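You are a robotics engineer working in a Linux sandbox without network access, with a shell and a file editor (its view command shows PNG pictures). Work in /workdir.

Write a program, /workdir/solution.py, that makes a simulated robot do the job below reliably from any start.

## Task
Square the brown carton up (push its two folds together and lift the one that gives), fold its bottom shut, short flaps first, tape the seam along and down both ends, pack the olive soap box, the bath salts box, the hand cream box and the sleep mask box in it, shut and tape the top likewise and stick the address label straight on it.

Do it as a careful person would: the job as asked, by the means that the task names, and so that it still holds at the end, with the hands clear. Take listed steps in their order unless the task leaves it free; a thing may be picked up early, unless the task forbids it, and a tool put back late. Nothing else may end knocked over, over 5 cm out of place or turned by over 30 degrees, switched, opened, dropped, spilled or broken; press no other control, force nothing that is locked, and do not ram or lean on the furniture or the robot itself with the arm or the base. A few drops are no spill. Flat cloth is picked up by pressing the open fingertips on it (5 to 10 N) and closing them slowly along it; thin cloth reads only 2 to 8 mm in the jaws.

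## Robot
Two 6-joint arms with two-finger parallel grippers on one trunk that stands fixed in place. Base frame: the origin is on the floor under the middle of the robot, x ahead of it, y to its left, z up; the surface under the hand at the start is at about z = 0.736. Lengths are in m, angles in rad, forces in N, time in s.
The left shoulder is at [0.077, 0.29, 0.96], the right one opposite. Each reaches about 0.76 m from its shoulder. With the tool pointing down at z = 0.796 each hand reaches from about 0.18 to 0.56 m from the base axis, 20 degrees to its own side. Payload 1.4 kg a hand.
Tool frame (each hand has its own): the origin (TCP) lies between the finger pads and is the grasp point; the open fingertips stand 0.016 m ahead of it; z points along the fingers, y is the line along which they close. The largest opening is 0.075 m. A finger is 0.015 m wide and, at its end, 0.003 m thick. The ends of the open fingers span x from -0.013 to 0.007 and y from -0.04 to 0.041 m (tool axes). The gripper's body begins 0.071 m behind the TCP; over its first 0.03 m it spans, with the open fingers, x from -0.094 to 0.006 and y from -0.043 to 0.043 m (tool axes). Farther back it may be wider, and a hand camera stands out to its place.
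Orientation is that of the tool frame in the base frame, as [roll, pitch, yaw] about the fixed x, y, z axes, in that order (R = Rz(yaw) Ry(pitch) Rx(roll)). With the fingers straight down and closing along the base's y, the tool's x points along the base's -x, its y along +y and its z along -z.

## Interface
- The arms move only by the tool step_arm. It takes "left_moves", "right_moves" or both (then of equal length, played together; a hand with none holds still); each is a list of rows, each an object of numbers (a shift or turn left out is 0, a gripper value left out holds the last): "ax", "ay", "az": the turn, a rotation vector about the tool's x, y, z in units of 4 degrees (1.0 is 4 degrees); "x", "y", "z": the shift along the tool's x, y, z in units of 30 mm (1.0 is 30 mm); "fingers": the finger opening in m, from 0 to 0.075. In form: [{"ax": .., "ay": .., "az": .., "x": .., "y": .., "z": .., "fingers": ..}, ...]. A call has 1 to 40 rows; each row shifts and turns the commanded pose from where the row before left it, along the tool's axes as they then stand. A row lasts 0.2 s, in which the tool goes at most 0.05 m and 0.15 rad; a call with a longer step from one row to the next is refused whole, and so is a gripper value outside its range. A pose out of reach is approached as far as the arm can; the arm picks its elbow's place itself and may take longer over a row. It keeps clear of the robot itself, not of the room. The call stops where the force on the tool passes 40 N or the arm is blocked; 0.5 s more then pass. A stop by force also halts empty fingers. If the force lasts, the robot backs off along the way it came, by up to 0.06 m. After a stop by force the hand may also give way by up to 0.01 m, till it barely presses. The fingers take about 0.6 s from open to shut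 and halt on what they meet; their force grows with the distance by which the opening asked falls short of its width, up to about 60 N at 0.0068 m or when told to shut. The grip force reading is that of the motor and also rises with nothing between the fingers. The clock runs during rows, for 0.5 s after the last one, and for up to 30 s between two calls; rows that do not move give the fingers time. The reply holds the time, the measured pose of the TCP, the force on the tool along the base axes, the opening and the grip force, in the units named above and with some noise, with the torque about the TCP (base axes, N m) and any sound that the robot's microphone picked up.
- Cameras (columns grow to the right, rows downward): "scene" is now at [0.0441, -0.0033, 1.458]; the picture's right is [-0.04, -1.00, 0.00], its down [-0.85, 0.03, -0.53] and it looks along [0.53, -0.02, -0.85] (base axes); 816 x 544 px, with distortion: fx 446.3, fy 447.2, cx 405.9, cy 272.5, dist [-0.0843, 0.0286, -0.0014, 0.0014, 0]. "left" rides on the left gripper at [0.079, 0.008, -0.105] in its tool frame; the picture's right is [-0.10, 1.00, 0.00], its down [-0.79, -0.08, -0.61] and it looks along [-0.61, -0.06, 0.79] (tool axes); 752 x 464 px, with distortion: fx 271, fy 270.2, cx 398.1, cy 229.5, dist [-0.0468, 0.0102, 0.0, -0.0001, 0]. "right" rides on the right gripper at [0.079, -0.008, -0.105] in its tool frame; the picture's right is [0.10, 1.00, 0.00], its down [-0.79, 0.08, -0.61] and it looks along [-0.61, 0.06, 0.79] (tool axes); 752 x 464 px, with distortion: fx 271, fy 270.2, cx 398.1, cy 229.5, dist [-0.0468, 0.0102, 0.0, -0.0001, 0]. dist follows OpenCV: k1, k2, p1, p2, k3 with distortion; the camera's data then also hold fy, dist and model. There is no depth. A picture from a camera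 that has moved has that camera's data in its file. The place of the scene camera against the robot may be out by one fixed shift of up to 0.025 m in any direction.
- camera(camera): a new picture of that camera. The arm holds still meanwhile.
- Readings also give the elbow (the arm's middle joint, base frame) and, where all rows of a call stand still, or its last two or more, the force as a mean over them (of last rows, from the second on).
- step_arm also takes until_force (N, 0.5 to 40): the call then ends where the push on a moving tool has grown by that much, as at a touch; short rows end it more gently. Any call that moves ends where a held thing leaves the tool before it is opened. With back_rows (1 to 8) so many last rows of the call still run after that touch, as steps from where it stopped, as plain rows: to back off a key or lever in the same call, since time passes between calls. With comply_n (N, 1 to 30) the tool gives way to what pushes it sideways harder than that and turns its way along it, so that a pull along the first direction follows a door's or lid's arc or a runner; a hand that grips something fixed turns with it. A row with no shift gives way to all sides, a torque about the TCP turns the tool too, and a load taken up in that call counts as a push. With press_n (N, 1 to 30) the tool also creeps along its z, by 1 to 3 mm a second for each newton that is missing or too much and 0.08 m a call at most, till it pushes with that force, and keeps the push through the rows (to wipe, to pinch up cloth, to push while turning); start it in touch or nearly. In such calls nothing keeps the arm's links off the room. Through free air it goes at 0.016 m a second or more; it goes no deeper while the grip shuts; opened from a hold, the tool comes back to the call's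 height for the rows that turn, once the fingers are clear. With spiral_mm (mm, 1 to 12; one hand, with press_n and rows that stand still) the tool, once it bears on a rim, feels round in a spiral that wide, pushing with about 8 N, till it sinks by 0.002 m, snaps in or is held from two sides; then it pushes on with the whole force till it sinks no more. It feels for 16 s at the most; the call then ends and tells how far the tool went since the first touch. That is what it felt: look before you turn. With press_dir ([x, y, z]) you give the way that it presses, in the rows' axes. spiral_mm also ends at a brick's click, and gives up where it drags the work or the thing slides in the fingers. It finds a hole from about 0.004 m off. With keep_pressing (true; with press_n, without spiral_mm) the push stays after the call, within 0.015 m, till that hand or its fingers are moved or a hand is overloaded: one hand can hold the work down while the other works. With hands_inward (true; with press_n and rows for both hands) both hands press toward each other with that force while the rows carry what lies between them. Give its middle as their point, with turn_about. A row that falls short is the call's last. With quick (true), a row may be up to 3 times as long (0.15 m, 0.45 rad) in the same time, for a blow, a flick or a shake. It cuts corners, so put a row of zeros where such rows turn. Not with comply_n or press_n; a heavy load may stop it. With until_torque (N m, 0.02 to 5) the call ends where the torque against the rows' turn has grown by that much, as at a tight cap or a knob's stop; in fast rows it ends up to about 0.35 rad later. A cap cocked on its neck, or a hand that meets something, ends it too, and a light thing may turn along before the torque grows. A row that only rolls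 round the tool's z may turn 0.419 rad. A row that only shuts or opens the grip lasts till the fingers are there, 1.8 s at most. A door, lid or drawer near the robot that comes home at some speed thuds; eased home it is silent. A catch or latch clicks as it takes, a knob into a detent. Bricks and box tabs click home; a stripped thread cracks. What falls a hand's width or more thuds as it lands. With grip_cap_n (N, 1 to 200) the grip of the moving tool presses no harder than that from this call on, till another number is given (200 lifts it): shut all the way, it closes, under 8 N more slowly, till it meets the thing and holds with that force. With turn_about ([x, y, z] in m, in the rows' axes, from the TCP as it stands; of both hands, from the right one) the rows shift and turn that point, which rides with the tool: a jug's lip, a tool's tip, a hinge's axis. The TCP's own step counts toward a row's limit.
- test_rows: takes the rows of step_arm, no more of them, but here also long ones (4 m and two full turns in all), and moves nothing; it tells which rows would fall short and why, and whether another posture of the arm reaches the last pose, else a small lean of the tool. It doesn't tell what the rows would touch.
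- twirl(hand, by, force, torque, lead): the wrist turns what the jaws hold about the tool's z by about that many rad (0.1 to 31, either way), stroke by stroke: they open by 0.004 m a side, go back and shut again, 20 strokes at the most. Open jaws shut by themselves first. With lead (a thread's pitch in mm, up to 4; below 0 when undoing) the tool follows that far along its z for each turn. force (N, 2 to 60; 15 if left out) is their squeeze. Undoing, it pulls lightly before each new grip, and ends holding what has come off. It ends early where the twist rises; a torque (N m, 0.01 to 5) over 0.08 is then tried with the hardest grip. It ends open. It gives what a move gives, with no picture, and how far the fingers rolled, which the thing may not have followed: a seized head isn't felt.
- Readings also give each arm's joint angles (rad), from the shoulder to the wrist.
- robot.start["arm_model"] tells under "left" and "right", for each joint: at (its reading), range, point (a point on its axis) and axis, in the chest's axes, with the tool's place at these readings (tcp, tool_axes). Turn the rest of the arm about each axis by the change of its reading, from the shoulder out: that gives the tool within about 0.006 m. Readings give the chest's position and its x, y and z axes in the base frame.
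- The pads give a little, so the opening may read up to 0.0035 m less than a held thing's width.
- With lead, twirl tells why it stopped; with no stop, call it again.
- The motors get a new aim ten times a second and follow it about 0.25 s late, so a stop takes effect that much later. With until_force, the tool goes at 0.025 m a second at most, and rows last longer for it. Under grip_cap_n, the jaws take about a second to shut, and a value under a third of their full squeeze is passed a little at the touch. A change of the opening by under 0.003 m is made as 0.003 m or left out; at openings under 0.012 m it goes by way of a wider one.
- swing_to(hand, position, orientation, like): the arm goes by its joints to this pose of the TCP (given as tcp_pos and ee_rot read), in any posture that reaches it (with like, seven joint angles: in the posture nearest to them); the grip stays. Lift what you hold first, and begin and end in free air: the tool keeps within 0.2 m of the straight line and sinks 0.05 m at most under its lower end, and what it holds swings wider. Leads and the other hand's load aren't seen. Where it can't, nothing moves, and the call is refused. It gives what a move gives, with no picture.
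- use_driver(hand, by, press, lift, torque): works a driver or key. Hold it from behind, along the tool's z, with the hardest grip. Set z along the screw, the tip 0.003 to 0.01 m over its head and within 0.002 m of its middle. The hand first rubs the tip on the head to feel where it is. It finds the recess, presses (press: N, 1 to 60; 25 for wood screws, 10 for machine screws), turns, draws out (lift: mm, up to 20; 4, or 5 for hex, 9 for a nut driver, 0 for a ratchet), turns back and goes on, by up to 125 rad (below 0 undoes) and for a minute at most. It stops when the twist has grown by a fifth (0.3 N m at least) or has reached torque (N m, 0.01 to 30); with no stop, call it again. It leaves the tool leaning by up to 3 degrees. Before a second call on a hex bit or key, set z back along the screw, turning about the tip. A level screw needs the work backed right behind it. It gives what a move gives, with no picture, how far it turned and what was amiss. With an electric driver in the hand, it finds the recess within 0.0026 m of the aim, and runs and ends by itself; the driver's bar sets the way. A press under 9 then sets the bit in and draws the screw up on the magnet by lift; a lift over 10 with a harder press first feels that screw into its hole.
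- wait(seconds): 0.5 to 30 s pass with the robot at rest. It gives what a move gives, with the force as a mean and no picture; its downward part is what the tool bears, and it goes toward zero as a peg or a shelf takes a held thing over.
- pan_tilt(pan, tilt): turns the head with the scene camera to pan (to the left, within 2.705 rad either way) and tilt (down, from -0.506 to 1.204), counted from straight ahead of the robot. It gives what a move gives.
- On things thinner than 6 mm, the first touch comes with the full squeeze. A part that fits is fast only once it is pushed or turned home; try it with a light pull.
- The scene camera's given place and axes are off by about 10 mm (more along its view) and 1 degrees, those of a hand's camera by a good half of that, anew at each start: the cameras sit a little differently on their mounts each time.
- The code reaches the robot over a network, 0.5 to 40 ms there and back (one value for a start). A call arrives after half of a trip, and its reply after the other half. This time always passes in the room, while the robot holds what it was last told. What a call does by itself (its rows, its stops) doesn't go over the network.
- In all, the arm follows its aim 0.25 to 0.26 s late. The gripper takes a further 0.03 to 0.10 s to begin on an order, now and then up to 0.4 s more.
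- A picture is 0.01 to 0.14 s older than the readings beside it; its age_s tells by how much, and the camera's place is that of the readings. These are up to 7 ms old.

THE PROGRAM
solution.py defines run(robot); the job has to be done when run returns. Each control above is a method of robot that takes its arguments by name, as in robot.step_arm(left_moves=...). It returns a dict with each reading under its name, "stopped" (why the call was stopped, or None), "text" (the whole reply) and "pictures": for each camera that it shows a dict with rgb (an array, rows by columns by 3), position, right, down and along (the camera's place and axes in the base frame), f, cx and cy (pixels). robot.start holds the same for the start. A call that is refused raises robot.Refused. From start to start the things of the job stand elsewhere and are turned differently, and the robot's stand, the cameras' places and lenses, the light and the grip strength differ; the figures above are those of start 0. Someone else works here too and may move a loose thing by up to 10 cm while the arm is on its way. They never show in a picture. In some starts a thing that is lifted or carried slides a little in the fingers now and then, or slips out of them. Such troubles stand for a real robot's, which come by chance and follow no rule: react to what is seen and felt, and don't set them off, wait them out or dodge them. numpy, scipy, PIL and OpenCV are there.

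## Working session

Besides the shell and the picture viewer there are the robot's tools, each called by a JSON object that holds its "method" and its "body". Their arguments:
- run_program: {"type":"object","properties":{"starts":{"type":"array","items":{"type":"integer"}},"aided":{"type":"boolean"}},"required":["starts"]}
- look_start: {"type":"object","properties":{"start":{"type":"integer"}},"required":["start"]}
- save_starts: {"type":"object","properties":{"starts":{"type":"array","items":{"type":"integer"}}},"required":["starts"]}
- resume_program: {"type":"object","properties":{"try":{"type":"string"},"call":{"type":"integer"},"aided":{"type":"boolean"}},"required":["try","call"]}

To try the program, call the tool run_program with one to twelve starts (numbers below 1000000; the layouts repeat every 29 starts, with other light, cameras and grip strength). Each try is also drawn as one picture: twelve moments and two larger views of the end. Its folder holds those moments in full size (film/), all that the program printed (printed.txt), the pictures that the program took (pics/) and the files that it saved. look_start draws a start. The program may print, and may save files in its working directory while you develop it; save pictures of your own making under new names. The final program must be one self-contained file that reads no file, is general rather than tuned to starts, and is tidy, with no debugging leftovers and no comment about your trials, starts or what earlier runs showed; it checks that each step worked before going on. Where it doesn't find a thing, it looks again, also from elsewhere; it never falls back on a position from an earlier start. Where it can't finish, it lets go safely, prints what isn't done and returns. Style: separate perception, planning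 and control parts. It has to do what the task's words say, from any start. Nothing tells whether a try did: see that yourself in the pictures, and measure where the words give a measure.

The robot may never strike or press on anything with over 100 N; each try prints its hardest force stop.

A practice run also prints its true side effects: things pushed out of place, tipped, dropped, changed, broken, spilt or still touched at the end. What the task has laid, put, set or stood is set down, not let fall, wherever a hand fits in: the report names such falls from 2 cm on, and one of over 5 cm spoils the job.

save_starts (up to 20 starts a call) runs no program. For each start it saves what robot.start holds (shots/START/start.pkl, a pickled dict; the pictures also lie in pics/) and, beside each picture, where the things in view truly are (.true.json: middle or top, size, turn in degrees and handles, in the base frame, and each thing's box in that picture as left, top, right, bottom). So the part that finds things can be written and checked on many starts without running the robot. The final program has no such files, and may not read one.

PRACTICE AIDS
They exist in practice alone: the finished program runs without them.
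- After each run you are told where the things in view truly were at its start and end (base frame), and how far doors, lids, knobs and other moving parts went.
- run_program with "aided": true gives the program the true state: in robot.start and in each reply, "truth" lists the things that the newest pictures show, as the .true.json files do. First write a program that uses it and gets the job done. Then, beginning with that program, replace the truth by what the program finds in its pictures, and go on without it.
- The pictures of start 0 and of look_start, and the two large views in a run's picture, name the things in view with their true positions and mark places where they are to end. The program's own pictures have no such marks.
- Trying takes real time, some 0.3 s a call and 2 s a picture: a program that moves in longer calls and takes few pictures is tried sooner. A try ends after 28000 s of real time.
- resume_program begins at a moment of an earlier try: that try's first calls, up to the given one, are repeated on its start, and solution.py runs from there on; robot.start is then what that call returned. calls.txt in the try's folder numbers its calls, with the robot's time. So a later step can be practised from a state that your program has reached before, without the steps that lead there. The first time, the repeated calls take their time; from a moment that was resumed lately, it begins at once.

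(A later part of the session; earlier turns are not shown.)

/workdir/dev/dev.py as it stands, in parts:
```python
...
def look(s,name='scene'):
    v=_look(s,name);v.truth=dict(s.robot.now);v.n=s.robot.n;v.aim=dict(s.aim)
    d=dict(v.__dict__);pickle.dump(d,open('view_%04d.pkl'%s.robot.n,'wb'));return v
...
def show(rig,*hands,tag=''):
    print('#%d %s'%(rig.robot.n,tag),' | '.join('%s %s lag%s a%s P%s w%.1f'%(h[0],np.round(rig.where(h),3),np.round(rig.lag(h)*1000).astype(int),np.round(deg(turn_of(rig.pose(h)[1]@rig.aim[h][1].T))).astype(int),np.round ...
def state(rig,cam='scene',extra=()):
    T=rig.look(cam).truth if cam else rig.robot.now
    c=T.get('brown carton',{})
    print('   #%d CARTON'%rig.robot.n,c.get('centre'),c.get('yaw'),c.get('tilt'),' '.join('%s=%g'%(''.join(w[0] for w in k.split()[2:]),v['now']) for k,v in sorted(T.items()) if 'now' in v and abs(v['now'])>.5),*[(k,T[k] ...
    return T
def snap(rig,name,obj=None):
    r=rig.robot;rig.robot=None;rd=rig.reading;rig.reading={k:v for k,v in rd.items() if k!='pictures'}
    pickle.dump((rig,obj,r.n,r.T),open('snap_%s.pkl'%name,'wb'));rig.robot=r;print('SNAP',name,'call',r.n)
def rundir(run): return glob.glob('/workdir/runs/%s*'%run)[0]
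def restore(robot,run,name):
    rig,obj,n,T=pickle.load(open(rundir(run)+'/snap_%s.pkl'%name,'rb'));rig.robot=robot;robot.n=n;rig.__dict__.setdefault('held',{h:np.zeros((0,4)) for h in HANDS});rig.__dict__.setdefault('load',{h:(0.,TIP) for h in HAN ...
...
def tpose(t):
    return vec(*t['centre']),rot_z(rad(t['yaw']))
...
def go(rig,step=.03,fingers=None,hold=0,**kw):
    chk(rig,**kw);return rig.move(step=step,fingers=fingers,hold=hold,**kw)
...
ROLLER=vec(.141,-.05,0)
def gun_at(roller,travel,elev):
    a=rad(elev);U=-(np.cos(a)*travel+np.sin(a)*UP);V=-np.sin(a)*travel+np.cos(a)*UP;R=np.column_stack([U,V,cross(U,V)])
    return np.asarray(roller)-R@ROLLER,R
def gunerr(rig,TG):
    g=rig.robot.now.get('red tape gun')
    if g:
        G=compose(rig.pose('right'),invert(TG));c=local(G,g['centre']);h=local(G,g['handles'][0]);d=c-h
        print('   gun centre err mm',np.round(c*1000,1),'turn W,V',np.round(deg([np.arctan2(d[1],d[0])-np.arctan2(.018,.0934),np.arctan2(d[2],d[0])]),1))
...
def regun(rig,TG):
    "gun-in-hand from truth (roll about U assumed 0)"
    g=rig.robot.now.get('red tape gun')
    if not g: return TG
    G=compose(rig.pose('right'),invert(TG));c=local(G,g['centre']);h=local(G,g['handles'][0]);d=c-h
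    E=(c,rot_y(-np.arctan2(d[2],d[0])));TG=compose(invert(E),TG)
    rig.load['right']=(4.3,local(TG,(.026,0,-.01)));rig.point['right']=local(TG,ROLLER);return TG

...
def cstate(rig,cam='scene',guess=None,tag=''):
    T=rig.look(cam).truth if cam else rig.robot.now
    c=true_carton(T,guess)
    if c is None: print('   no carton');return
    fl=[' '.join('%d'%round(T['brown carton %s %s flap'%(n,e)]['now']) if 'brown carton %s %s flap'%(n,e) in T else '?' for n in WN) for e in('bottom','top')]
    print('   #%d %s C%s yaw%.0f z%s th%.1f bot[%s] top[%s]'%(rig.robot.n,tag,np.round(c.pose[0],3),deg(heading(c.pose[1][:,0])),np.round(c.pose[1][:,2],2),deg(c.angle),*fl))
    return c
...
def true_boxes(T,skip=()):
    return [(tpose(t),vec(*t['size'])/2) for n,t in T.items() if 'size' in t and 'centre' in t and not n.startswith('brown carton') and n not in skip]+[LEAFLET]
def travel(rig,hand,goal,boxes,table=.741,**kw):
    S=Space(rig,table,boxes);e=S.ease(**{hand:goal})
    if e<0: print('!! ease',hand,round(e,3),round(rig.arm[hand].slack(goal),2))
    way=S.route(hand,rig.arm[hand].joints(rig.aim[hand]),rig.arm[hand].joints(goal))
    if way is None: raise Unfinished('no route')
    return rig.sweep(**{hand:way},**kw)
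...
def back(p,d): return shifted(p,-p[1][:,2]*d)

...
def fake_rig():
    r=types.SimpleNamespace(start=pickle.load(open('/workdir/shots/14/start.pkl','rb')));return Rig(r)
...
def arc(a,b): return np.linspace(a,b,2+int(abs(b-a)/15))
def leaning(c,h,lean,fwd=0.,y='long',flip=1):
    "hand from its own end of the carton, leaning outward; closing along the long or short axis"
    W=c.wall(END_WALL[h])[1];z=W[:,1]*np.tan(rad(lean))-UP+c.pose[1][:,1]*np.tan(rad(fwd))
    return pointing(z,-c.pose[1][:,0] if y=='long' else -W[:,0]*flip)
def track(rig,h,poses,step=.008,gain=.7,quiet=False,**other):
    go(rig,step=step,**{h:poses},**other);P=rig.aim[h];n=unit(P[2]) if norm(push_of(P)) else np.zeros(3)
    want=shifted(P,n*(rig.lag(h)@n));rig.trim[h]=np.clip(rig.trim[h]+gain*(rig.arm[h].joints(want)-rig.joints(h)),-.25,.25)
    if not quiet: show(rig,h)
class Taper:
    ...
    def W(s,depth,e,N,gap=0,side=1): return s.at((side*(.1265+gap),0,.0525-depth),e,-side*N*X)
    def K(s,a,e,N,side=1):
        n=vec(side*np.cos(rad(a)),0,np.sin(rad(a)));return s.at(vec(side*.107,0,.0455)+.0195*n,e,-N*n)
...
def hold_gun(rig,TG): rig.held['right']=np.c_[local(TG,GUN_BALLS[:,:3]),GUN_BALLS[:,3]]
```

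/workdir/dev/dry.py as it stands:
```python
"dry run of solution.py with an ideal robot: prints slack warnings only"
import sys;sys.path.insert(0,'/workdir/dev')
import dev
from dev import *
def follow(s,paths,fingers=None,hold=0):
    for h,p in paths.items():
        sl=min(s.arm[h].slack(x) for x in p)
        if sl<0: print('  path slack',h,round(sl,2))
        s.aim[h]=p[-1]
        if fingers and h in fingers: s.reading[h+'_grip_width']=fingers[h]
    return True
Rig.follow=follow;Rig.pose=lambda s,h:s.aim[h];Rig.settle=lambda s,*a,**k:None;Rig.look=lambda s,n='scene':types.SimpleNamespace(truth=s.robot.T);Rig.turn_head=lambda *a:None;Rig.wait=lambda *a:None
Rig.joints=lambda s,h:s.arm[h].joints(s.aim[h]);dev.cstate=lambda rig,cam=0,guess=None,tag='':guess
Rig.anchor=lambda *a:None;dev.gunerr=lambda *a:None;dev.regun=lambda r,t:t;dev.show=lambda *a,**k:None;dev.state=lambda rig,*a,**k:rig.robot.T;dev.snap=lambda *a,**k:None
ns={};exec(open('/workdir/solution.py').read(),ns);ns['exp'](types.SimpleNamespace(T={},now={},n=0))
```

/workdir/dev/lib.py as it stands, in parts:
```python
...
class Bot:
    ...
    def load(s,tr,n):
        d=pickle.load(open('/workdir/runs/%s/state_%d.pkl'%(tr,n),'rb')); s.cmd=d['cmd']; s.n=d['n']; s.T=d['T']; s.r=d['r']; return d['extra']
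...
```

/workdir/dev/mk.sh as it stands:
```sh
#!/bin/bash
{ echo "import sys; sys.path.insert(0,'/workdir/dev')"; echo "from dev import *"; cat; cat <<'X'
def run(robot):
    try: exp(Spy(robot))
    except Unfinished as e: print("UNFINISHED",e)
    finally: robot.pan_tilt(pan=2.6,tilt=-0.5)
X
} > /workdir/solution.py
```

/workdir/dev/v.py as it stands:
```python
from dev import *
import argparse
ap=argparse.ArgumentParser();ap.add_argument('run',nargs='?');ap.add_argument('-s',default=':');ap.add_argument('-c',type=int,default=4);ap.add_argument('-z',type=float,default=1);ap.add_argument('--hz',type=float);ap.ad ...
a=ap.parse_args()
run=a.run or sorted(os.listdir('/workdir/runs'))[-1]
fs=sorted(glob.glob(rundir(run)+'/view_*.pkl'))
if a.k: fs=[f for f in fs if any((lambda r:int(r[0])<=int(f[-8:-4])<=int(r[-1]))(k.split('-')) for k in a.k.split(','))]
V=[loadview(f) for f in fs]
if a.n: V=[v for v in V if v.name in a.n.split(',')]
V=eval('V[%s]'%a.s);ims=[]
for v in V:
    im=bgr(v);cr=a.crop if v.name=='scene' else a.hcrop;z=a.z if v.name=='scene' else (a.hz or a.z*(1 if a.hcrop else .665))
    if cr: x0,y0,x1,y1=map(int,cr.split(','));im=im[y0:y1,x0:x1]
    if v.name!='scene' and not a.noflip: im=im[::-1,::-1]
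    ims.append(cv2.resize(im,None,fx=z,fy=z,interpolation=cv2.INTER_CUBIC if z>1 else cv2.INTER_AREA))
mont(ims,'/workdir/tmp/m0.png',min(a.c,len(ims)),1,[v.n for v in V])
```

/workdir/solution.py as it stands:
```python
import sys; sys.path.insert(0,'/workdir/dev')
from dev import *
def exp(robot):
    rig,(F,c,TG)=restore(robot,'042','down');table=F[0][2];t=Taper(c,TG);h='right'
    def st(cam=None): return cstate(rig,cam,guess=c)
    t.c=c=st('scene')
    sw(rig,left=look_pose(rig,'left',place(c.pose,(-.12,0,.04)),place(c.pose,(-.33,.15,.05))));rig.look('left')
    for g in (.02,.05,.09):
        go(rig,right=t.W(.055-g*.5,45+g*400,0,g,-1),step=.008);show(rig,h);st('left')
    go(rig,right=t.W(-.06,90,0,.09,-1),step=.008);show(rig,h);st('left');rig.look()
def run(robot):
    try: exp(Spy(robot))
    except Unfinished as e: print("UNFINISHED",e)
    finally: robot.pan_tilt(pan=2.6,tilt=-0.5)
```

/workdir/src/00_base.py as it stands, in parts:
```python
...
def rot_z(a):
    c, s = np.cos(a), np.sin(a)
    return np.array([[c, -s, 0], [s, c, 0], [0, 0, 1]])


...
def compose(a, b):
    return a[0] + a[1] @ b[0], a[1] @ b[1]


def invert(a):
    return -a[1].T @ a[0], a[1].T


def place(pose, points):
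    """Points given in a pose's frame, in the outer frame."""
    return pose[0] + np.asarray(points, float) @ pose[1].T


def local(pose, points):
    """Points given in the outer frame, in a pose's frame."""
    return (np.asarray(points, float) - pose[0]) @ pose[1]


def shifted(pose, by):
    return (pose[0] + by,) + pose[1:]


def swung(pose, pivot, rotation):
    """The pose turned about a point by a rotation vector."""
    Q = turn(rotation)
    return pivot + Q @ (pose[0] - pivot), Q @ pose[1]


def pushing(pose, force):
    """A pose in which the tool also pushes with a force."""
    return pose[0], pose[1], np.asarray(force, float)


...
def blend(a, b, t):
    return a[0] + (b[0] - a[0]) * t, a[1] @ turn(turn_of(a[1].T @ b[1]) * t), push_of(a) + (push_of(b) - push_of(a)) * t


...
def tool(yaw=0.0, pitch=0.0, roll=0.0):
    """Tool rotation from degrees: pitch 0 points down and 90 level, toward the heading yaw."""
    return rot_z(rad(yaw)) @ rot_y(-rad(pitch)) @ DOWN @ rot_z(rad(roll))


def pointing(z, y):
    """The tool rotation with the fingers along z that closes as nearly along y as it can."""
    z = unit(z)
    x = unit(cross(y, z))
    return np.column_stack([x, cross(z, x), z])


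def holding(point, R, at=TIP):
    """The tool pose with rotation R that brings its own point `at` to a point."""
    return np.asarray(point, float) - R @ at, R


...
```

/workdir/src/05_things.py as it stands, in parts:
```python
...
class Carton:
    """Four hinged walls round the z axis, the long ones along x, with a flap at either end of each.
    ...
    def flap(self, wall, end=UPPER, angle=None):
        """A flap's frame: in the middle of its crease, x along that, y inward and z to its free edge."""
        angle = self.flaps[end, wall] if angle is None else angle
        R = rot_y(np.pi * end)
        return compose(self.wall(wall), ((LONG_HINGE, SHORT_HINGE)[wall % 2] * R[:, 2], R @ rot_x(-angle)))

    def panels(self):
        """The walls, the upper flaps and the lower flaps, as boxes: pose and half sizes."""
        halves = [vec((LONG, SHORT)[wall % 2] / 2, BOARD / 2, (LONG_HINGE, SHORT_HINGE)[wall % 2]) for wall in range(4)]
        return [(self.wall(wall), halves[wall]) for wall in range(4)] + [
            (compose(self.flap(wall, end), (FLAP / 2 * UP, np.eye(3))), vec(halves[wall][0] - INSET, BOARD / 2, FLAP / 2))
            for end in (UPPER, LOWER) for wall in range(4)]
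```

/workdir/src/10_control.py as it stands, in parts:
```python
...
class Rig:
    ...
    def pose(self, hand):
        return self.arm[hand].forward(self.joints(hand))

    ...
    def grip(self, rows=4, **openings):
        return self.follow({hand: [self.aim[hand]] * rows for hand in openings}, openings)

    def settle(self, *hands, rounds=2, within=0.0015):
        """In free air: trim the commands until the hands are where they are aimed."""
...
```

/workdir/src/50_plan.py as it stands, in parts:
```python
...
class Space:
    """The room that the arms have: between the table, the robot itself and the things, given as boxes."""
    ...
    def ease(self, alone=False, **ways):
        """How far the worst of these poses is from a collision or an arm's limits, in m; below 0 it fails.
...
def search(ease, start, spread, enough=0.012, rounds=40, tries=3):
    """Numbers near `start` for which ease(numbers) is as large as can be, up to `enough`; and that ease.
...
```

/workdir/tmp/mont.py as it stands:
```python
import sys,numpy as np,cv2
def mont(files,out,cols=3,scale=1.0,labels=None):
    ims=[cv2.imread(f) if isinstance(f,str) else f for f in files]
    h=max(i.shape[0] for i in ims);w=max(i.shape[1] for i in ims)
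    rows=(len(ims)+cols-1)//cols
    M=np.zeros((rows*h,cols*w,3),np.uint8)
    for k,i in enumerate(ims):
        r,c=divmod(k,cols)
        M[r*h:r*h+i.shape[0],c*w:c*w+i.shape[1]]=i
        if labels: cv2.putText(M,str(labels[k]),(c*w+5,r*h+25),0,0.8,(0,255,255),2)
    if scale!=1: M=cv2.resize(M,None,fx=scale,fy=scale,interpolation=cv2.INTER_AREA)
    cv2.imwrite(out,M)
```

```bash
cd /workdir && cat src/20_calib.py; cat tmp/lay.py
```

```text
# ======================================================================================
# Perception: the flat carton, and the robot's own errors
# ======================================================================================

def sample(image, pixels):
    """An image's values at pixels of any shape."""
    flat = np.clip(np.reshape(pixels, (-1, 2)), -10, 1e4).astype(np.float32)
    padded = np.zeros((-(-len(flat) // 1024) * 1024, 2), np.float32)
    padded[:len(flat)] = flat
    values = cv2.remap(image, padded.reshape(-1, 1024, 2), None, cv2.INTER_LINEAR, borderValue=0)
    return values.reshape((-1,) + image.shape[2:])[:len(flat)].reshape(np.shape(pixels)[:-1] + image.shape[2:])


def log_colours(view, blur=0.7):
    return np.log(cv2.GaussianBlur(view.rgb.astype(np.float32), (0, 0), blur) + 6)


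def likeness(colours, colour, hue=0.09, light=0.35):
    """1 where log colours are like a colour, falling to 0; differences in brightness count less."""
    difference = colours - np.float32(colour)
    brightness = difference.mean(-1)
    tint = norm(difference - brightness[..., None], axis=-1)
    return np.exp(-0.5 * ((tint / hue) ** 2 + (brightness / light) ** 2)).astype(np.float32)


def unhidden(view):
    """1 where a picture shows the room and not the camera's own gripper."""
    mask = np.ones(view.rgb.shape[:2], np.float32)
    if view.name != "scene":
        pose, width = view.hands[view.name], view.widths[view.name]
        body = [(x, y, z) for x in (-0.09, 0.004) for y in (-0.05, 0.05) for z in (-0.09, -0.066)]
        parts = [body] + [[(x, s * (width / 2 + y), z) for x, y, z in (
            (0.012, -0.005, 0.022), (0.012, 0.011, 0.022), (0.0, 0.042, -0.06), (0.0, -0.005, -0.07),
            (-0.08, -0.005, -0.07), (-0.015, -0.005, 0.016))] for s in (-1, 1)]
        for part in parts:
            corners = np.clip(view.project(place(pose, part)), -2000, 2000).astype(np.int32)
            cv2.fillConvexPoly(mask, cv2.convexHull(corners), 0)
    mask[:3] = mask[-3:] = mask[:, :3] = mask[:, -3:] = 0
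    return mask


def nudged(pose, x):
    """A pose shifted by x[:3] and turned on the spot by x[3:]."""
    return pose[0] + x[:3], turn(x[3:6]) @ pose[1]


def flat_outline():
    """Points on the outline of the flat carton's upper face and in its slits, their normals, and which are slits."""
    half, slit = (LONG + SHORT) / 2, (SHORT - LONG) / 2
    short, long = SHORT_HINGE + FLAP, LONG_HINGE + FLAP
    lines = [((-half, -0.046), (-half, 0.046), -X, False), ((half, -0.05), (half, 0.05), X, False)]
    for s in (-1, 1):
        lines += [((INSET - half, s * short), (slit - INSET, s * short), s * Y, False),
                  ((slit + INSET, s * long), (half - INSET, s * long), s * Y, False),
                  ((INSET - half, s * 0.05), (INSET - half, s * short), -X, False),
                  ((half - INSET, s * 0.054), (half - INSET, s * long), X, False),
                  ((slit, s * 0.055), (slit, s * 0.122), X, True)]
    points, normals, slits = [], [], []
    for a, b, normal, is_slit in lines:
        count = int(norm(np.subtract(a, b)) / 0.008)
        for x, y in np.linspace(a, b, 2 * count + 1)[1::2]:
            points.append((x, y, np.interp(x, (-half, slit), (0.008, 0.0136))))
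            normals.append(normal)
            slits.append(is_slit)
    return np.array(points), np.array(normals), np.array(slits)


def across(view, points, along, pose=None):
    """Pixels of points on lines, and the unit normals of those lines in the picture."""
    pixels = view.project(points, pose)
    tangent = view.project(points + 0.002 * along, pose) - pixels
    tangent /= np.maximum(norm(tangent, axis=1), 1e-9)[:, None]
    return pixels, np.column_stack([-tangent[:, 1], tangent[:, 0]])


def sight_flat_carton(view, carton, reaches=(50, 50, 35, 20, 10, 5, 3, 3)):
    """The camera's pose in the flat carton's frame and its weights, from the carton's outline; None if unclear."""
    points, normals, slits = flat_outline()
    colours, visible = log_colours(view, 0.6), unhidden(view)
    smooth = cv2.GaussianBlur(view.rgb.astype(np.float32), (0, 0), 0.5)
    start = compose(invert(carton), view.pose)
    inside = view.project([(x, y, 0.013) for x in np.arange(-0.14, 0.15, 0.02) for y in np.arange(-0.08, 0.09, 0.02)], start)
    board = sample(colours, inside)[sample(visible, inside) > 0.99]
    board = board[board[:, 0] - board[:, 2] > 0.2]
    if len(board) < 10:
        return None
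    alike = likeness(colours, np.median(board, 0))
    x = np.zeros(6)
    for reach in reaches:
        pose = nudged(start, x)
        pixels, n = across(view, points, np.cross(normals, UP), pose)
        n *= np.sign(np.sum(n * (view.project(points + 0.002 * normals, pose) - pixels), 1))[:, None]
        coarse = reach > 5
        pitch, k = (1.0 if coarse else 0.25), 6
        offsets = np.arange(-reach - k * pitch, reach + k * pitch + 0.01, pitch)
        lines = pixels[:, None] + n[:, None] * offsets[:, None]
        shown, profile = sample(visible, lines) > 0.99, sample(smooth, lines)
        inner = sample(alike, lines) if coarse else -norm(profile - profile[:, :4].mean(1, keepdims=True), axis=2) / 40
        sums, j = np.cumsum(np.pad(inner, ((0, 0), (1, 0))), 1), np.arange(k, len(offsets) - k)
        score = (sums[:, j] - sums[:, j - k] - sums[:, j + k + 1] + sums[:, j + 1]) / k
        grey = profile[slits].mean(2)
        score[slits] = 0 if coarse else (grey[:, j - k] + grey[:, j + k] - 2 * grey[:, j]) / 60
        score *= shown[:, j - k] & shown[:, j] & shown[:, j + k]
        best = score.argmax(1)
        good = (score.max(1) > 0.3) & (coarse | ((best > 0) & (best < len(j) - 1)))
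        if good.sum() < 30:
            return None
        found, sigma = (pixels + n * offsets[j[best]][:, None])[good], max(reach / 8, 0.4)

        def misses(x):
            return np.sum((view.project(points[good], nudged(start, x)) - found) * n[good], 1)

        fit = least_squares(lambda x: np.r_[misses(x) / sigma, x / np.repeat([0.04, 0.12], 3)], x, loss="cauchy", x_scale=0.01)
        x = fit.x
    close = np.abs(misses(x)) < 1
    if close.sum() < 60:
        return None
    J = fit.jac[:len(close)][close]
    covariance = 4 * np.linalg.inv(J.T @ J + 1e-3 * np.eye(6)) + np.diag(np.repeat([0.0006, 0.002], 3) ** 2)
    return nudged(start, x), np.linalg.inv(np.linalg.cholesky(covariance))


def fingertip_model(width):
    return np.array([(0.004, s * (width / 2 + 0.002), 0.016) for s in (-1, 1)])


def find_fingertips(views):
    """Pixels of the two open fingertips, from pictures of one hand camera with changing backgrounds."""
    view = views[0]
    pose = NOMINAL[view.name].forward(view.q[view.name])
    colours = np.array([log_colours(v, 0.6) for v in views])
    tips = []
    for tip in fingertip_model(view.widths[view.name]):
        root = view.project(place(pose, tip * vec(-2.0, 1.15, -1.25)), view.told).astype(int)
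        x0, y0 = view.project(place(pose, tip), view.told).astype(int) - (35, 40)
        own = np.median(colours[:, root[1] - 3:root[1] + 4, root[0] - 3:root[0] + 4], axis=(1, 2))
        finger = np.mean([likeness(c[y0:y0 + 85, x0:x0 + 70], o, 0.1, 0.4) for c, o in zip(colours, own)], 0)
        floor, peak = np.median(finger[:10]), np.percentile(finger[-15:], 90)
        _, labels = cv2.connectedComponents(np.uint8(finger > (floor + peak) / 2))
        label = np.bincount(labels[-1], minlength=2)[1:].argmax() + 1
        rows, columns = np.nonzero(labels == label)
        if not len(rows) or rows.min() < 3 or np.sum(rows == rows.min() + 2) > 12:
            return None
        tips.append((columns[rows <= rows.min() + 2].mean() + x0, rows.min() + y0 - 0.5))
    return np.array(tips)


def calibrate(rig, carton, sightings, tips):
    """Fit the robot's errors and the flat carton's pose to sightings of the carton and of the fingertips."""
    per_arm = np.r_[rad([0.4, 0.4, 0.4, 2.5, 2.0, 2.5]), 0.003, 0.005, 0.002, 0.005, 0.005, 0.007, rad([0.5] * 3)]
    spread = np.r_[per_arm, per_arm, [0.012] * 3, rad([1.2] * 3), 0.03, 0.03, 0.02, 0.1]

    def adopt(x):
        for hand, errors in zip(HANDS, (x[:15], x[15:30])):
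            arm, home = TrueArm(hand, offset=errors[:6]), rig.home[hand]
            at_home = NOMINAL[hand].forward(home)[0] - arm.forward(arm.from_reading(home))[0]
            rig.arm[hand], rig.mount[hand] = TrueArm(hand, at_home + errors[6:9], errors[:6]), errors[9:]
        rig.mount["scene"] = x[30:36]
        return carton[0] + x[36:39], rot_z(x[39]) @ carton[1]

    def misses(z):
        frame = invert(adopt(z * spread))
        parts = [z]
        for view, (seen, weights) in sightings:
            rig.correct(view, [] if view.name == "scene" else [view.name])
            p, R = compose(frame, view.pose)
            parts.append(weights @ np.r_[p - seen[0], turn_of(R @ seen[1].T)])
        for view, pixels in tips:
            rig.correct(view, [] if view.name == "scene" else [view.name])
            parts.append((view.project(place(view.hands[view.name], fingertip_model(view.widths[view.name]))) - pixels).ravel() / 1.2)
        return np.concatenate(parts)

    fit = least_squares(misses, np.zeros(len(spread)), loss="soft_l1", f_scale=1.5, max_nfev=15)
    return adopt(fit.x * spread), np.sqrt(np.mean(fit.fun[len(spread):] ** 2))
import sys; sys.path.insert(0,'/workdir/dev')
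from dev import *
import json
def layout(s):
    T={}
    for c in ('scene','left','right'):
        for t in json.load(open('/workdir/shots/%d/pics/000_%s.true.json'%(s,c)))['things']: T[t['name']]=t
    return T
if __name__=='__main__':
    ims=[];K=260
    px=lambda p:np.int32(np.round(np.column_stack([(0.45-np.atleast_2d(p)[:,1])*K,(0.9-np.atleast_2d(p)[:,0])*K])))
    for s in range(29):
        T=layout(s);im=np.full((int(.75*K),int(1.2*K),3),255,np.uint8)
        for g in np.arange(-.7,.9,.1):
            cv2.line(im,tuple(px(vec(0,g))[0]),tuple(px(vec(1,g))[0]),(225,225,225) if abs(g)>.01 else (150,150,150));cv2.line(im,tuple(px(vec(g,-1))[0]),tuple(px(vec(g,1))[0]),(225,225,225) if abs(g-.4)>.01 else (150,150,150))
        def rect(c,sz,yaw,col,t=1):
            P=place((vec(c[0],c[1],0),rot_z(rad(yaw))),[(a*sz[0]/2,b*sz[1]/2,0) for a,b in((1,1),(1,-1),(-1,-1),(-1,1))]);cv2.polylines(im,[px(P)],True,col,t)
        C=true_flat(T);rect(C[0],(.38,.263),deg(heading(C[1][:,0])),(0,100,200),2)
        for n,t in T.items():
            if 'carton' in n and 'leaflet' not in n or 'size' not in t or 'centre' not in t: continue
            rect(t['centre'],t['size'],t['yaw'],(0,0,255) if 'gun' in n else (0,160,0) if 'box' in n else (255,0,0) if 'label' in n else (0,0,0))
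        ims.append(im)
    mont(ims,'/workdir/tmp/m0.png',5,1,list(range(29)))
    names={}
    for s in range(29):
        for n in layout(s): names[n]=names.get(n,0)+1
    print(names)
```

View /workdir/start0/pics/000_scene.png

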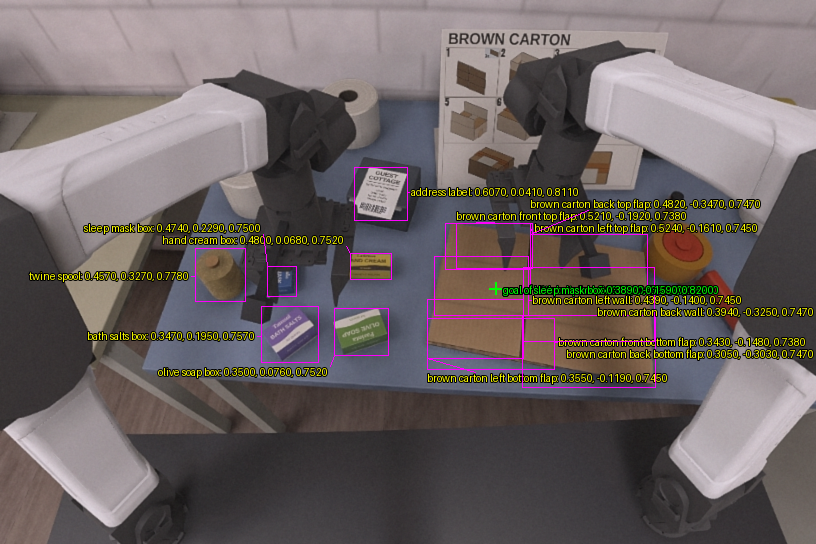

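```bash
cd /workdir && cat runs/042_start14/printed.txt runs/043_start14/printed.txt | cut -c1-200; python3 - <<'E'
import sys;sys.path.insert(0,'/workdir/dev')
from dev import *
rig,obj,n,T=pickle.load(open(rundir('042')+'/snap_down.pkl','rb'))
for k,v in T.items():
    if 'flap' in k or 'wall' in k: continue
    print(k,{a:b for a,b in v.items() if a not in('name','box')})
E
```

```text
   #252  C[ 0.435 -0.182  0.872] yaw-85 z[-0.  0.  1.] th87.6 bot[90 ? 90 90] top[? ? ? 0]
  #253 heard: rip
#253  r [ 0.427 -0.069  0.936] lag[ 1  8 -2] a[1 0 1] P[ 0  0 -4] w21.8
#254  r [ 0.423 -0.068  0.922] lag[ -2 -11  -2] a[-1  1 -1] P[0 0 0] w21.8
   #254  C[ 0.435 -0.191  0.872] yaw-85 z[-0.  0.  1.] th87.6 bot[90 ? 90 90] top[? ? ? 0]
#255  r [ 0.423 -0.072  0.909] lag[ -2 -17   0] a[-2  0 -1] P[0 0 0] w21.8
   #255  C[ 0.435 -0.196  0.872] yaw-84 z[-0.  0.  1.] th87.6 bot[90 ? 90 90] top[? ? ? 0]
#256  r [ 0.42  -0.077  0.893] lag[ -5 -22   3] a[-2  0 -1] P[ 2  0 -1] w21.8
   #256  C[ 0.435 -0.201  0.872] yaw-84 z[-0.  0.  1.] th87.6 bot[90 ? 90 90] top[? ? ? 0]
#257  r [ 0.422 -0.078  0.87 ] lag[ -2 -22   0] a[-1  0  0] P[ 2 -1 -2] w21.8
   #257  C[ 0.435 -0.201  0.872] yaw-84 z[-0.  0.  1.] th87.6 bot[90 ? 90 90] top[? ? ? 0]
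SNAP down call 259
#260  r [ 0.431 -0.067  0.867] lag[  6 -11  -3] a[2 0 1] P[0 0 0] w21.8
   #260  C[ 0.435 -0.201  0.872] yaw-84 z[-0.  0.  1.] th87.6 bot[90 ? 90 90] top[? ? ? 0]
#261  r [ 0.426 -0.063  0.869] lag[ 1 -7 -1] a[1 0 1] P[0 0 0] w21.8
   #261  C[ 0.435 -0.201  0.872] yaw-83 z[-0.  0.  1.] th87.6 bot[90 ? 90 90] top[? ? ? 0]
#262  r [ 0.427 -0.06   0.873] lag[ 2 -5  3] a[ 1 -1  0] P[ 0  0 -1] w21.8
   #262  C[ 0.435 -0.21   0.872] yaw-83 z[-0.  0.  1.] th87.6 bot[90 ? 90 90] top[? ? ? 0]
   #260  C[ 0.435 -0.201  0.872] yaw-84 z[-0.  0.  1.] th87.6 bot[90 ? 90 90] top[? ? ? 0]
!! slack left -0.0 [0.475 0.037 0.952] [  16.   48.   58.   85.   22. -117.]
#263  r [ 0.425 -0.053  0.874] lag[ 7  2 -6] a[ 4 -1  2] P[0 0 0] w21.8
   #264  C[ 0.435 -0.201  0.872] yaw-83 z[-0.  0.  1.] th87.6 bot[90 ? 90 90] top[? ? 1 0]
#265  r [ 0.421 -0.022  0.892] lag[ 6  4 -3] a[ 4 -1  2] P[-1  0  0] w21.8
   #266  C[ 0.435 -0.201  0.872] yaw-83 z[-0.  0.  1.] th87.6 bot[90 ? 90 90] top[? ? 1 0]
  #267 heard: snap
#267  r [0.412 0.021 0.916] lag[2 7 2] a[ 4 -1  3] P[0 0 0] w21.8
   #268  C[ 0.435 -0.201  0.872] yaw-83 z[-0.  0.  1.] th87.6 bot[90 ? 90 90] top[? ? 1 0]
#269  r [0.412 0.021 0.987] lag[2 6 2] a[ 4 -1  3] P[-1  0  0] w21.8
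   #270  C[ 0.435 -0.201  0.872] yaw-83 z[-0.  0.  1.] th87.6 bot[90 ? 90 90] top[? ? 1 0]
brown carton {'centre': [0.353, -0.207, 0.872], 'size': [0.22, 0.101, 0.004], 'yaw': -84.0, 'tilt': 90, 'foot_top_z': [0.822, 0.923]}
olive soap box {'centre': [0.365, 0.076, 0.757], 'size': [0.081, 0.052, 0.032], 'yaw': 79.0, 'tilt': 0, 'foot_top_z': [0.741, 0.773]}
brown carton inside {'top': [0.434, -0.198, 0.917], 'size': [0.208, 0.148], 'yaw': -84.0}
bath salts box {'centre': [0.437, 0.221, 0.763], 'size': [0.076, 0.049, 0.043], 'yaw': 77.0, 'tilt': 0, 'foot_top_z': [0.741, 0.784]}
hand cream box {'centre': [0.474, 0.082, 0.757], 'size': [0.092, 0.037, 0.032], 'yaw': 60.0, 'tilt': 0, 'foot_top_z': [0.741, 0.773]}
sleep mask box {'centre': [0.337, 0.208, 0.755], 'size': [0.081, 0.054, 0.028], 'yaw': 159.0, 'tilt': 0, 'foot_top_z': [0.741, 0.769]}
address label {'centre': [0.608, 0.067, 0.817], 'size': [0.076, 0.114, 0.0], 'yaw': -90.0, 'tilt': 0, 'foot_top_z': [0.816, 0.817]}
twine spool {'centre': [0.407, 0.32, 0.786], 'size': [0.062, 0.062, 0.091], 'yaw': -87.0, 'tilt': 0, 'foot_top_z': [0.741, 0.832]}
red tape gun {'centre': [0.417, -0.007, 1.004], 'size': [0.307, 0.125, 0.058], 'yaw': -85.0, 'tilt': 90, 'foot_top_z': [0.853, 1.155], 'handles': [[0.411, 0.072, 1.055]]}
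note pad {'centre': [0.462, -0.748, 0.747], 'size': [0.072, 0.098, 0.012], 'yaw': -95.0, 'tilt': 0, 'foot_top_z': [0.741, 0.753]}
label feeder {'centre': [0.634, 0.067, 0.778], 'size': [0.12, 0.118, 0.075], 'yaw': -90.0, 'tilt': 0, 'foot_top_z': [0.741, 0.816]}
toilet roll {'centre': [0.628, 0.324, 0.792], 'size': [0.134, 0.134, 0.103], 'yaw': 93.0, 'tilt': 0, 'foot_top_z': [0.741, 0.844]}
```

```bash
cd /workdir && python3 dev/v.py 043 -n left -c 3 --hz 0.7
```

```text
(no output)
```

View /workdir/tmp/m0.png

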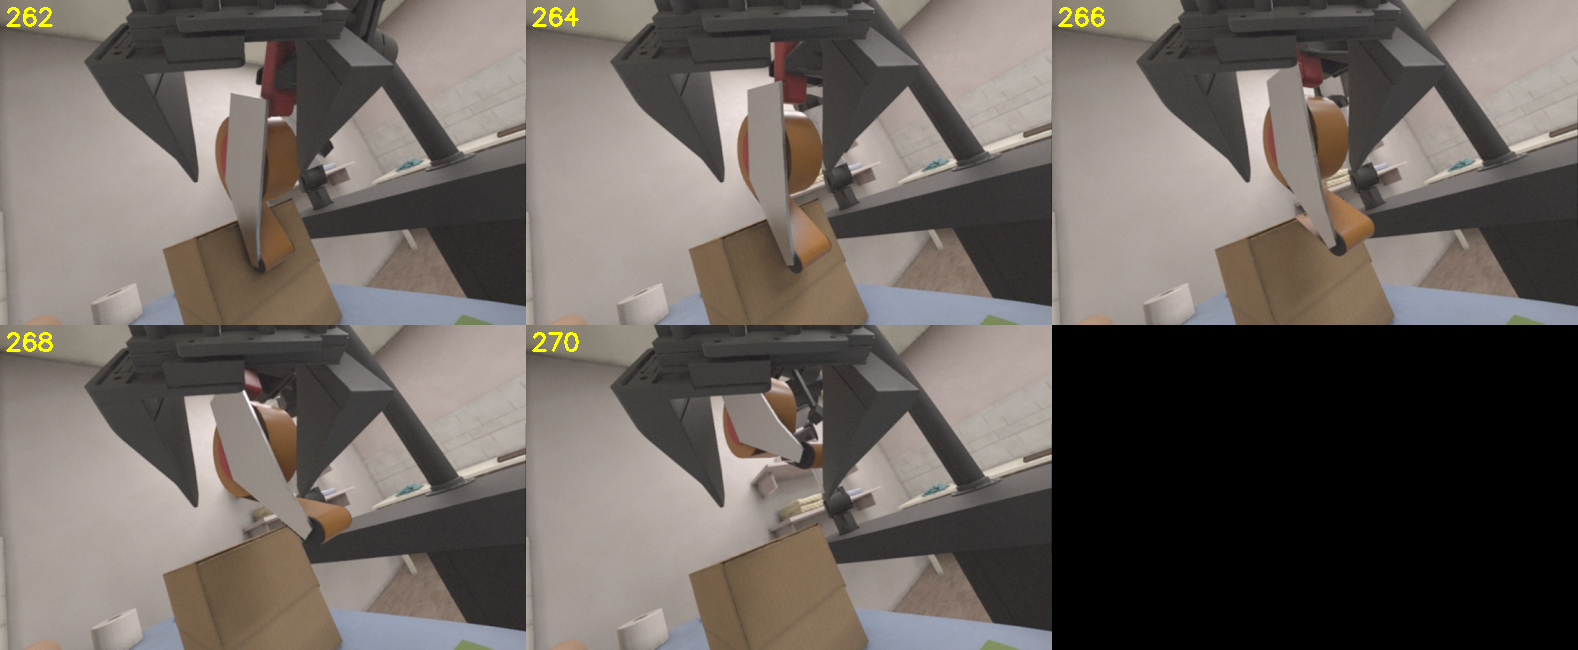

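```bash
cd /workdir && for r in 007_start0 007_start7 039_start14 040_start14 041_start14 042_start14 043_start14; do echo $r; find runs/$r -type f -printf '%TT %p\n' | sort | sed -n '1p;2p;3p;$p' | cut -c1-8,19-; done; tail -3 runs/043_start14/calls.txt | cut -c1-150; sed -n '42p;95p;117p;148p;180p;203p;232p' runs/043_start14/calls.txt | cut -c1-60; cat > tmp/w3.py <<'E'
import sys;sys.path.insert(0,'/workdir/dev')
from dev import *
rig=fake_rig();TG=(vec(-.06,-.018,-.003),np.diag([1.,-1,-1]));hold_gun(rig,TG);rig.held['right']=rig.held['right'][:-4]
z=.872
for cx,cy,yaw in [(.47,-.2,-50),(.45,-.17,-55),(.42,-.17,-55)]:
    c=Carton((vec(cx,cy,z),rot_z(rad(yaw))));t=Taper(c,TG);S=Space(rig,.741,[],[(c.pose,vec(.114,.084,.0525))],left=0,right=.022)
    s='%s w1 %.3f'%((z,cx,cy,yaw),S.ease(True,right=[t.W(.055,108,0,.015),t.K(90,100,0)]))
    for e in (55,):
        def L(x): return holding(place(c.pose,(np.clip(x[0],-.08,.08),np.clip(x[1],-.06,.06),.0525)),tool(x[2],np.clip(x[3],0,55),x[4]))
        Rs=[t.K(90,e+25,0,-1),t.W(.055,e,0,0,-1),t.W(.055,e+30,0,0.05,-1)]
        x,v=search(lambda x:S.ease(left=[L(x)]*3,right=Rs),(0,.05,-70,40,0),(.04,.02,30,20,60),enough=.025,rounds=20,tries=2)
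        s+=' | e%d r%.3f %s %.3f'%(e,S.ease(True,right=Rs),np.round(x*(100,100,1,1,1)).astype(int),v)
    print(s)
E
time python3 tmp/w3.py
```

```text
007_start0
00:00:000 runs/007_start0/calls.txt
00:00:000 runs/007_start0/film.png
05:08:000 runs/007_start0/solution.py
05:09:460 runs/007_start0/log.pkl
007_start7
00:00:000 runs/007_start7/calls.txt
00:00:000 runs/007_start7/film.png
05:08:020 runs/007_start7/solution.py
05:09:530 runs/007_start7/log.pkl
039_start14
00:00:000 runs/039_start14/calls.txt
00:00:000 runs/039_start14/film.png
00:00:000 runs/039_start14/film/00_372s.png
08:27:450 runs/039_start14/snap_ready.pkl
040_start14
00:00:000 runs/040_start14/calls.txt
00:00:000 runs/040_start14/film.png
00:00:000 runs/040_start14/film/00_372s.png
08:32:210 runs/040_start14/snap_top.pkl
041_start14
00:00:000 runs/041_start14/calls.txt
00:00:000 runs/041_start14/film.png
00:00:000 runs/041_start14/film/00_455s.png
08:35:070 runs/041_start14/view_0253.pkl
042_start14
00:00:000 runs/042_start14/calls.txt
00:00:000 runs/042_start14/film.png
00:00:000 runs/042_start14/film/00_455s.png
08:38:020 runs/042_start14/view_0263.pkl
043_start14
00:00:000 runs/043_start14/calls.txt
00:00:000 runs/043_start14/film.png
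00:00:000 runs/043_start14/film/00_479s.png
08:40:210 runs/043_start14/view_0271.pkl
270 499.1 s camera
271 499.2 s camera
272 502.1 s pan_tilt
42 67.7 s pan_tilt
95 121.7 s camera
117 263.9 s camera
148 310.0 s camera
180 371.9 s camera
203 410.1 s camera
232 454.8 s camera
(0.872, 0.47, -0.2, -50) w1 0.042 | e55 r0.039 [ -7   6 -92  72 -47] 0.015
(0.872, 0.45, -0.17, -55) w1 0.053 | e55 r0.051 [ -3  10 -92  70 -28] 0.017
(0.872, 0.42, -0.17, -55) w1 0.050 | e55 r0.046 [ -1   6 -94  64 -24] 0.018
real	0m1.619s
user	0m1.701s
sys	0m0.058s
```

```bash
cd /workdir && cat >> dev/dev.py <<'E'
def fetch_gun(rig,O):
    robot=rig.robot;g=robot.T['red tape gun'];GG=tpose(g);rig.grip(right=.06)
    P=(place(GG,(-.075,-.018,-.003)),tool(g['yaw'],0))
    travel(rig,'right',shifted(P,UP*.08),O);rig.settle('right');go(rig,right=P,step=.015);rig.grip(right=.028)
    P2=swung(P,place(GG,(.04,.01,0)),UP*rad(27));go(rig,right=[blend(P,P2,.5),P2],step=.01);rig.grip(right=.06)
    go(rig,right=shifted(P2,UP*.08));g=state(rig,'right',['red tape gun'])['red tape gun'];return take_gun(rig,O,tpose(g))
def take_gun(rig,O,GG):
    P=(place(GG,(-.06,-.018,-.003)),GG[1]@tool(180,0))
    travel(rig,'right',shifted(P,UP*.08),O,fingers=dict(right=.06));rig.settle('right');go(rig,right=P,step=.015);rig.settle('right');rig.grip(right=0.0)
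    TG=compose(invert(GG),P);rig.load['right']=(4.3,local(TG,(.026,0,-.01)));rig.point['right']=local(TG,ROLLER);hold_gun(rig,TG)
    go(rig,right=shifted(P,UP*.2),step=.025);return TG,GG
E
dev/mk.sh <<'E'
def exp(robot):
    rig,(F,c)=restore(robot,'037','held');table=F[0][2];O=true_boxes(robot.T)
    def st(cam=None): show(rig);return cstate(rig,cam,guess=c)
    def off(h,v): go(rig,step=.02,**{h:shifted(rig.aim[h][:2],vec(*v))})
    def G(h,a,N=0):
        t=rad(25 if h=='left' else 45)
        return pushing(compose(c.flap(NEAR if h=='left' else FAR,UPPER,rad(a)),(vec(-.1,0,.07),pointing((np.cos(t),0,-np.sin(t)),Y*SIDE[h]))),-N*UP)
    rig.grip(left=.04)
    travel(rig,'left',back(G('left',0),.05),O+c.panels());rig.settle('left');go(rig,step=.015,left=G('left',0));rig.grip(left=0)
    go(rig,step=.02,left=[G('left',a,2) for a in arc(10,45)]);st()
    off('right',(0.005,-.03,.13));c=st();rig.grip(right=.04)
    P=(G('right',0)[0],G('right',18)[1]);travel(rig,'right',shifted(P,-.045*G('right',0)[1][:,2]),O+c.panels());rig.settle('right');go(rig,step=.015,right=P);rig.grip(right=0)
    go(rig,step=.02,right=[G('right',a,2) for a in arc(10,45)]);st('scene')
    c=Carton((vec(.43,-.17,c.pose[0][2]),rot_z(rad(-85))),c.angle)
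    go(rig,step=.01,**{h:[shifted(rig.aim[h][:2],.01*UP),shifted(G(h,45),.01*UP),G(h,45,2)] for h in HANDS});st()
    go(rig,step=.02,hold=10,**{h:[G(h,a,3) for a in arc(55,80)] for h in HANDS});st()
    go(rig,step=.02,**{h:[G(h,a,0) for a in arc(65,42)] for h in HANDS})
    c=Carton((vec(.45,-.17,c.pose[0][2]),rot_z(rad(-55))),c.angle)
    go(rig,step=.015,**{h:[shifted(rig.aim[h][:2],.01*UP),shifted(G(h,42),.01*UP),G(h,42,0)] for h in HANDS});st()
    rig.grip(left=.035,right=.035)
    go(rig,step=.02,**{h:back(rig.aim[h],.05) for h in HANDS});c=st('scene');snap(rig,'longs',(F,c))
    O=true_boxes(robot.T,['red tape gun'])+c.panels();TG,GG=fetch_gun(rig,O)
    travel(rig,'right',compose(gun_at(place(c.pose,(.16,0,0.01)),-c.pose[1][:,0],105),TG),O);rig.settle('right');rig.look();gunerr(rig,TG);TG=regun(rig,TG)
    RL=leaning(c,'left',45,0,'short');rig.grip(left=.075)
    H=lambda z,N=0:pushing(holding(place(c.pose,(-.075,0,.0525+z)),RL),-N*UP)
    travel(rig,'left',H(.08),O);rig.settle('left');go(rig,step=.01,left=H(.04,5));st()
    go(rig,step=.01,left=H(0,12),fingers=dict(left=.035));c=st('scene');snap(rig,'ready',(F,c,TG,GG))
    t=Taper(c,TG);h='right';L=rig.aim['left']
    go(rig,right=t.W(.055,108,0,.012),step=.015);rig.settle('right')
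    track(rig,h,t.W(.055,108,5),left=pushing(L,-12*UP-3*t.tr));track(rig,h,t.W(.03,108,5));track(rig,h,t.W(.012,108,4));track(rig,h,t.K(20,106,2),left=L)
    track(rig,h,[t.K(a,100,1.5) for a in (45,70,90)]);track(rig,h,t.T(.085,95,5));st('scene');track(rig,h,t.T(.06,90,10))
    go(rig,left=shifted(L[:2],t.tr*.04+UP*.05));st()
    L=holding(place(c.pose,(-.03,.06,.0525)),tool(-92,55,-28));O=true_boxes(robot.T,['red tape gun'])+c.panels()
    travel(rig,'left',shifted(back(L,.03),.01*UP),O,fingers=dict(left=0));rig.settle('left')
    for x in (.02,-.03,-.08): track(rig,h,t.T(x,82+x*100,8))
    st('scene');go(rig,left=pushing(L,-10*UP),step=.01);st('scene');snap(rig,'top',(F,c,TG,GG))
E
python3 dev/dry.py
```

```text
!! slack right -0.34 [ 0.538 -0.235  0.985] [-10.  72.  14. 111.  33.  18.]
!! slack right -0.32 [ 0.538 -0.235  0.975] [-10.  73.  14. 110.  33.  18.]
  path slack right -0.34
  path slack right -0.32
!! slack right -0.52 [ 0.539 -0.277  1.001] [-14.  72.  14. 118.  35.  10.]
  path slack right -0.52
  path slack right -0.52
  path slack right -0.45
!! ease right -0.03 -0.3
  path slack right -0.3
!! slack right -0.3 [ 0.419 -0.54   0.767] [-39.  40. 102.  39.  90. 133.]
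  path slack right -0.3
  path slack right -0.3
!! slack right -0.3 [ 0.419 -0.54   0.967] [-39.  26.  75.  79.  90. 133.]
  path slack right -0.3
  path slack right -0.16
!! ease left -0.005 0.38
```

```bash
cd /workdir && python3 - <<'E'
s=open('solution.py').read()
a=s.index("    c=Carton((vec(.45,-.17");b=s.index("    O=true_boxes(robot.T,['red tape gun'])+c.panels();TG")
s=s[:a]+"""    rig.grip(right=.035);go(rig,step=.02,right=[back(rig.aim['right'],.06),shifted(back(rig.aim['right'],.06),-.08*Y)])
    c=Carton((vec(.45,-.17,c.pose[0][2]),rot_z(rad(-55))),c.angle)
    go(rig,step=.015,left=[shifted(rig.aim['left'][:2],.005*UP),shifted(G('left',42),.005*UP),G('left',42,0)]);st()
    rig.grip(left=.035)
    go(rig,step=.02,left=back(rig.aim['left'],.05));c=st('scene');snap(rig,'longs',(F,c))
"""+s[b:]
open('solution.py','w').write(s)
E
python3 dev/dry.py
```

```text
!! ease right -0.03 -0.3
  path slack right -0.3
!! slack right -0.3 [ 0.419 -0.54   0.767] [-39.  40. 102.  39.  90. 133.]
  path slack right -0.3
  path slack right -0.3
!! slack right -0.3 [ 0.419 -0.54   0.967] [-39.  26.  75.  79.  90. 133.]
  path slack right -0.3
  path slack right -0.16
!! ease left -0.005 0.38
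```

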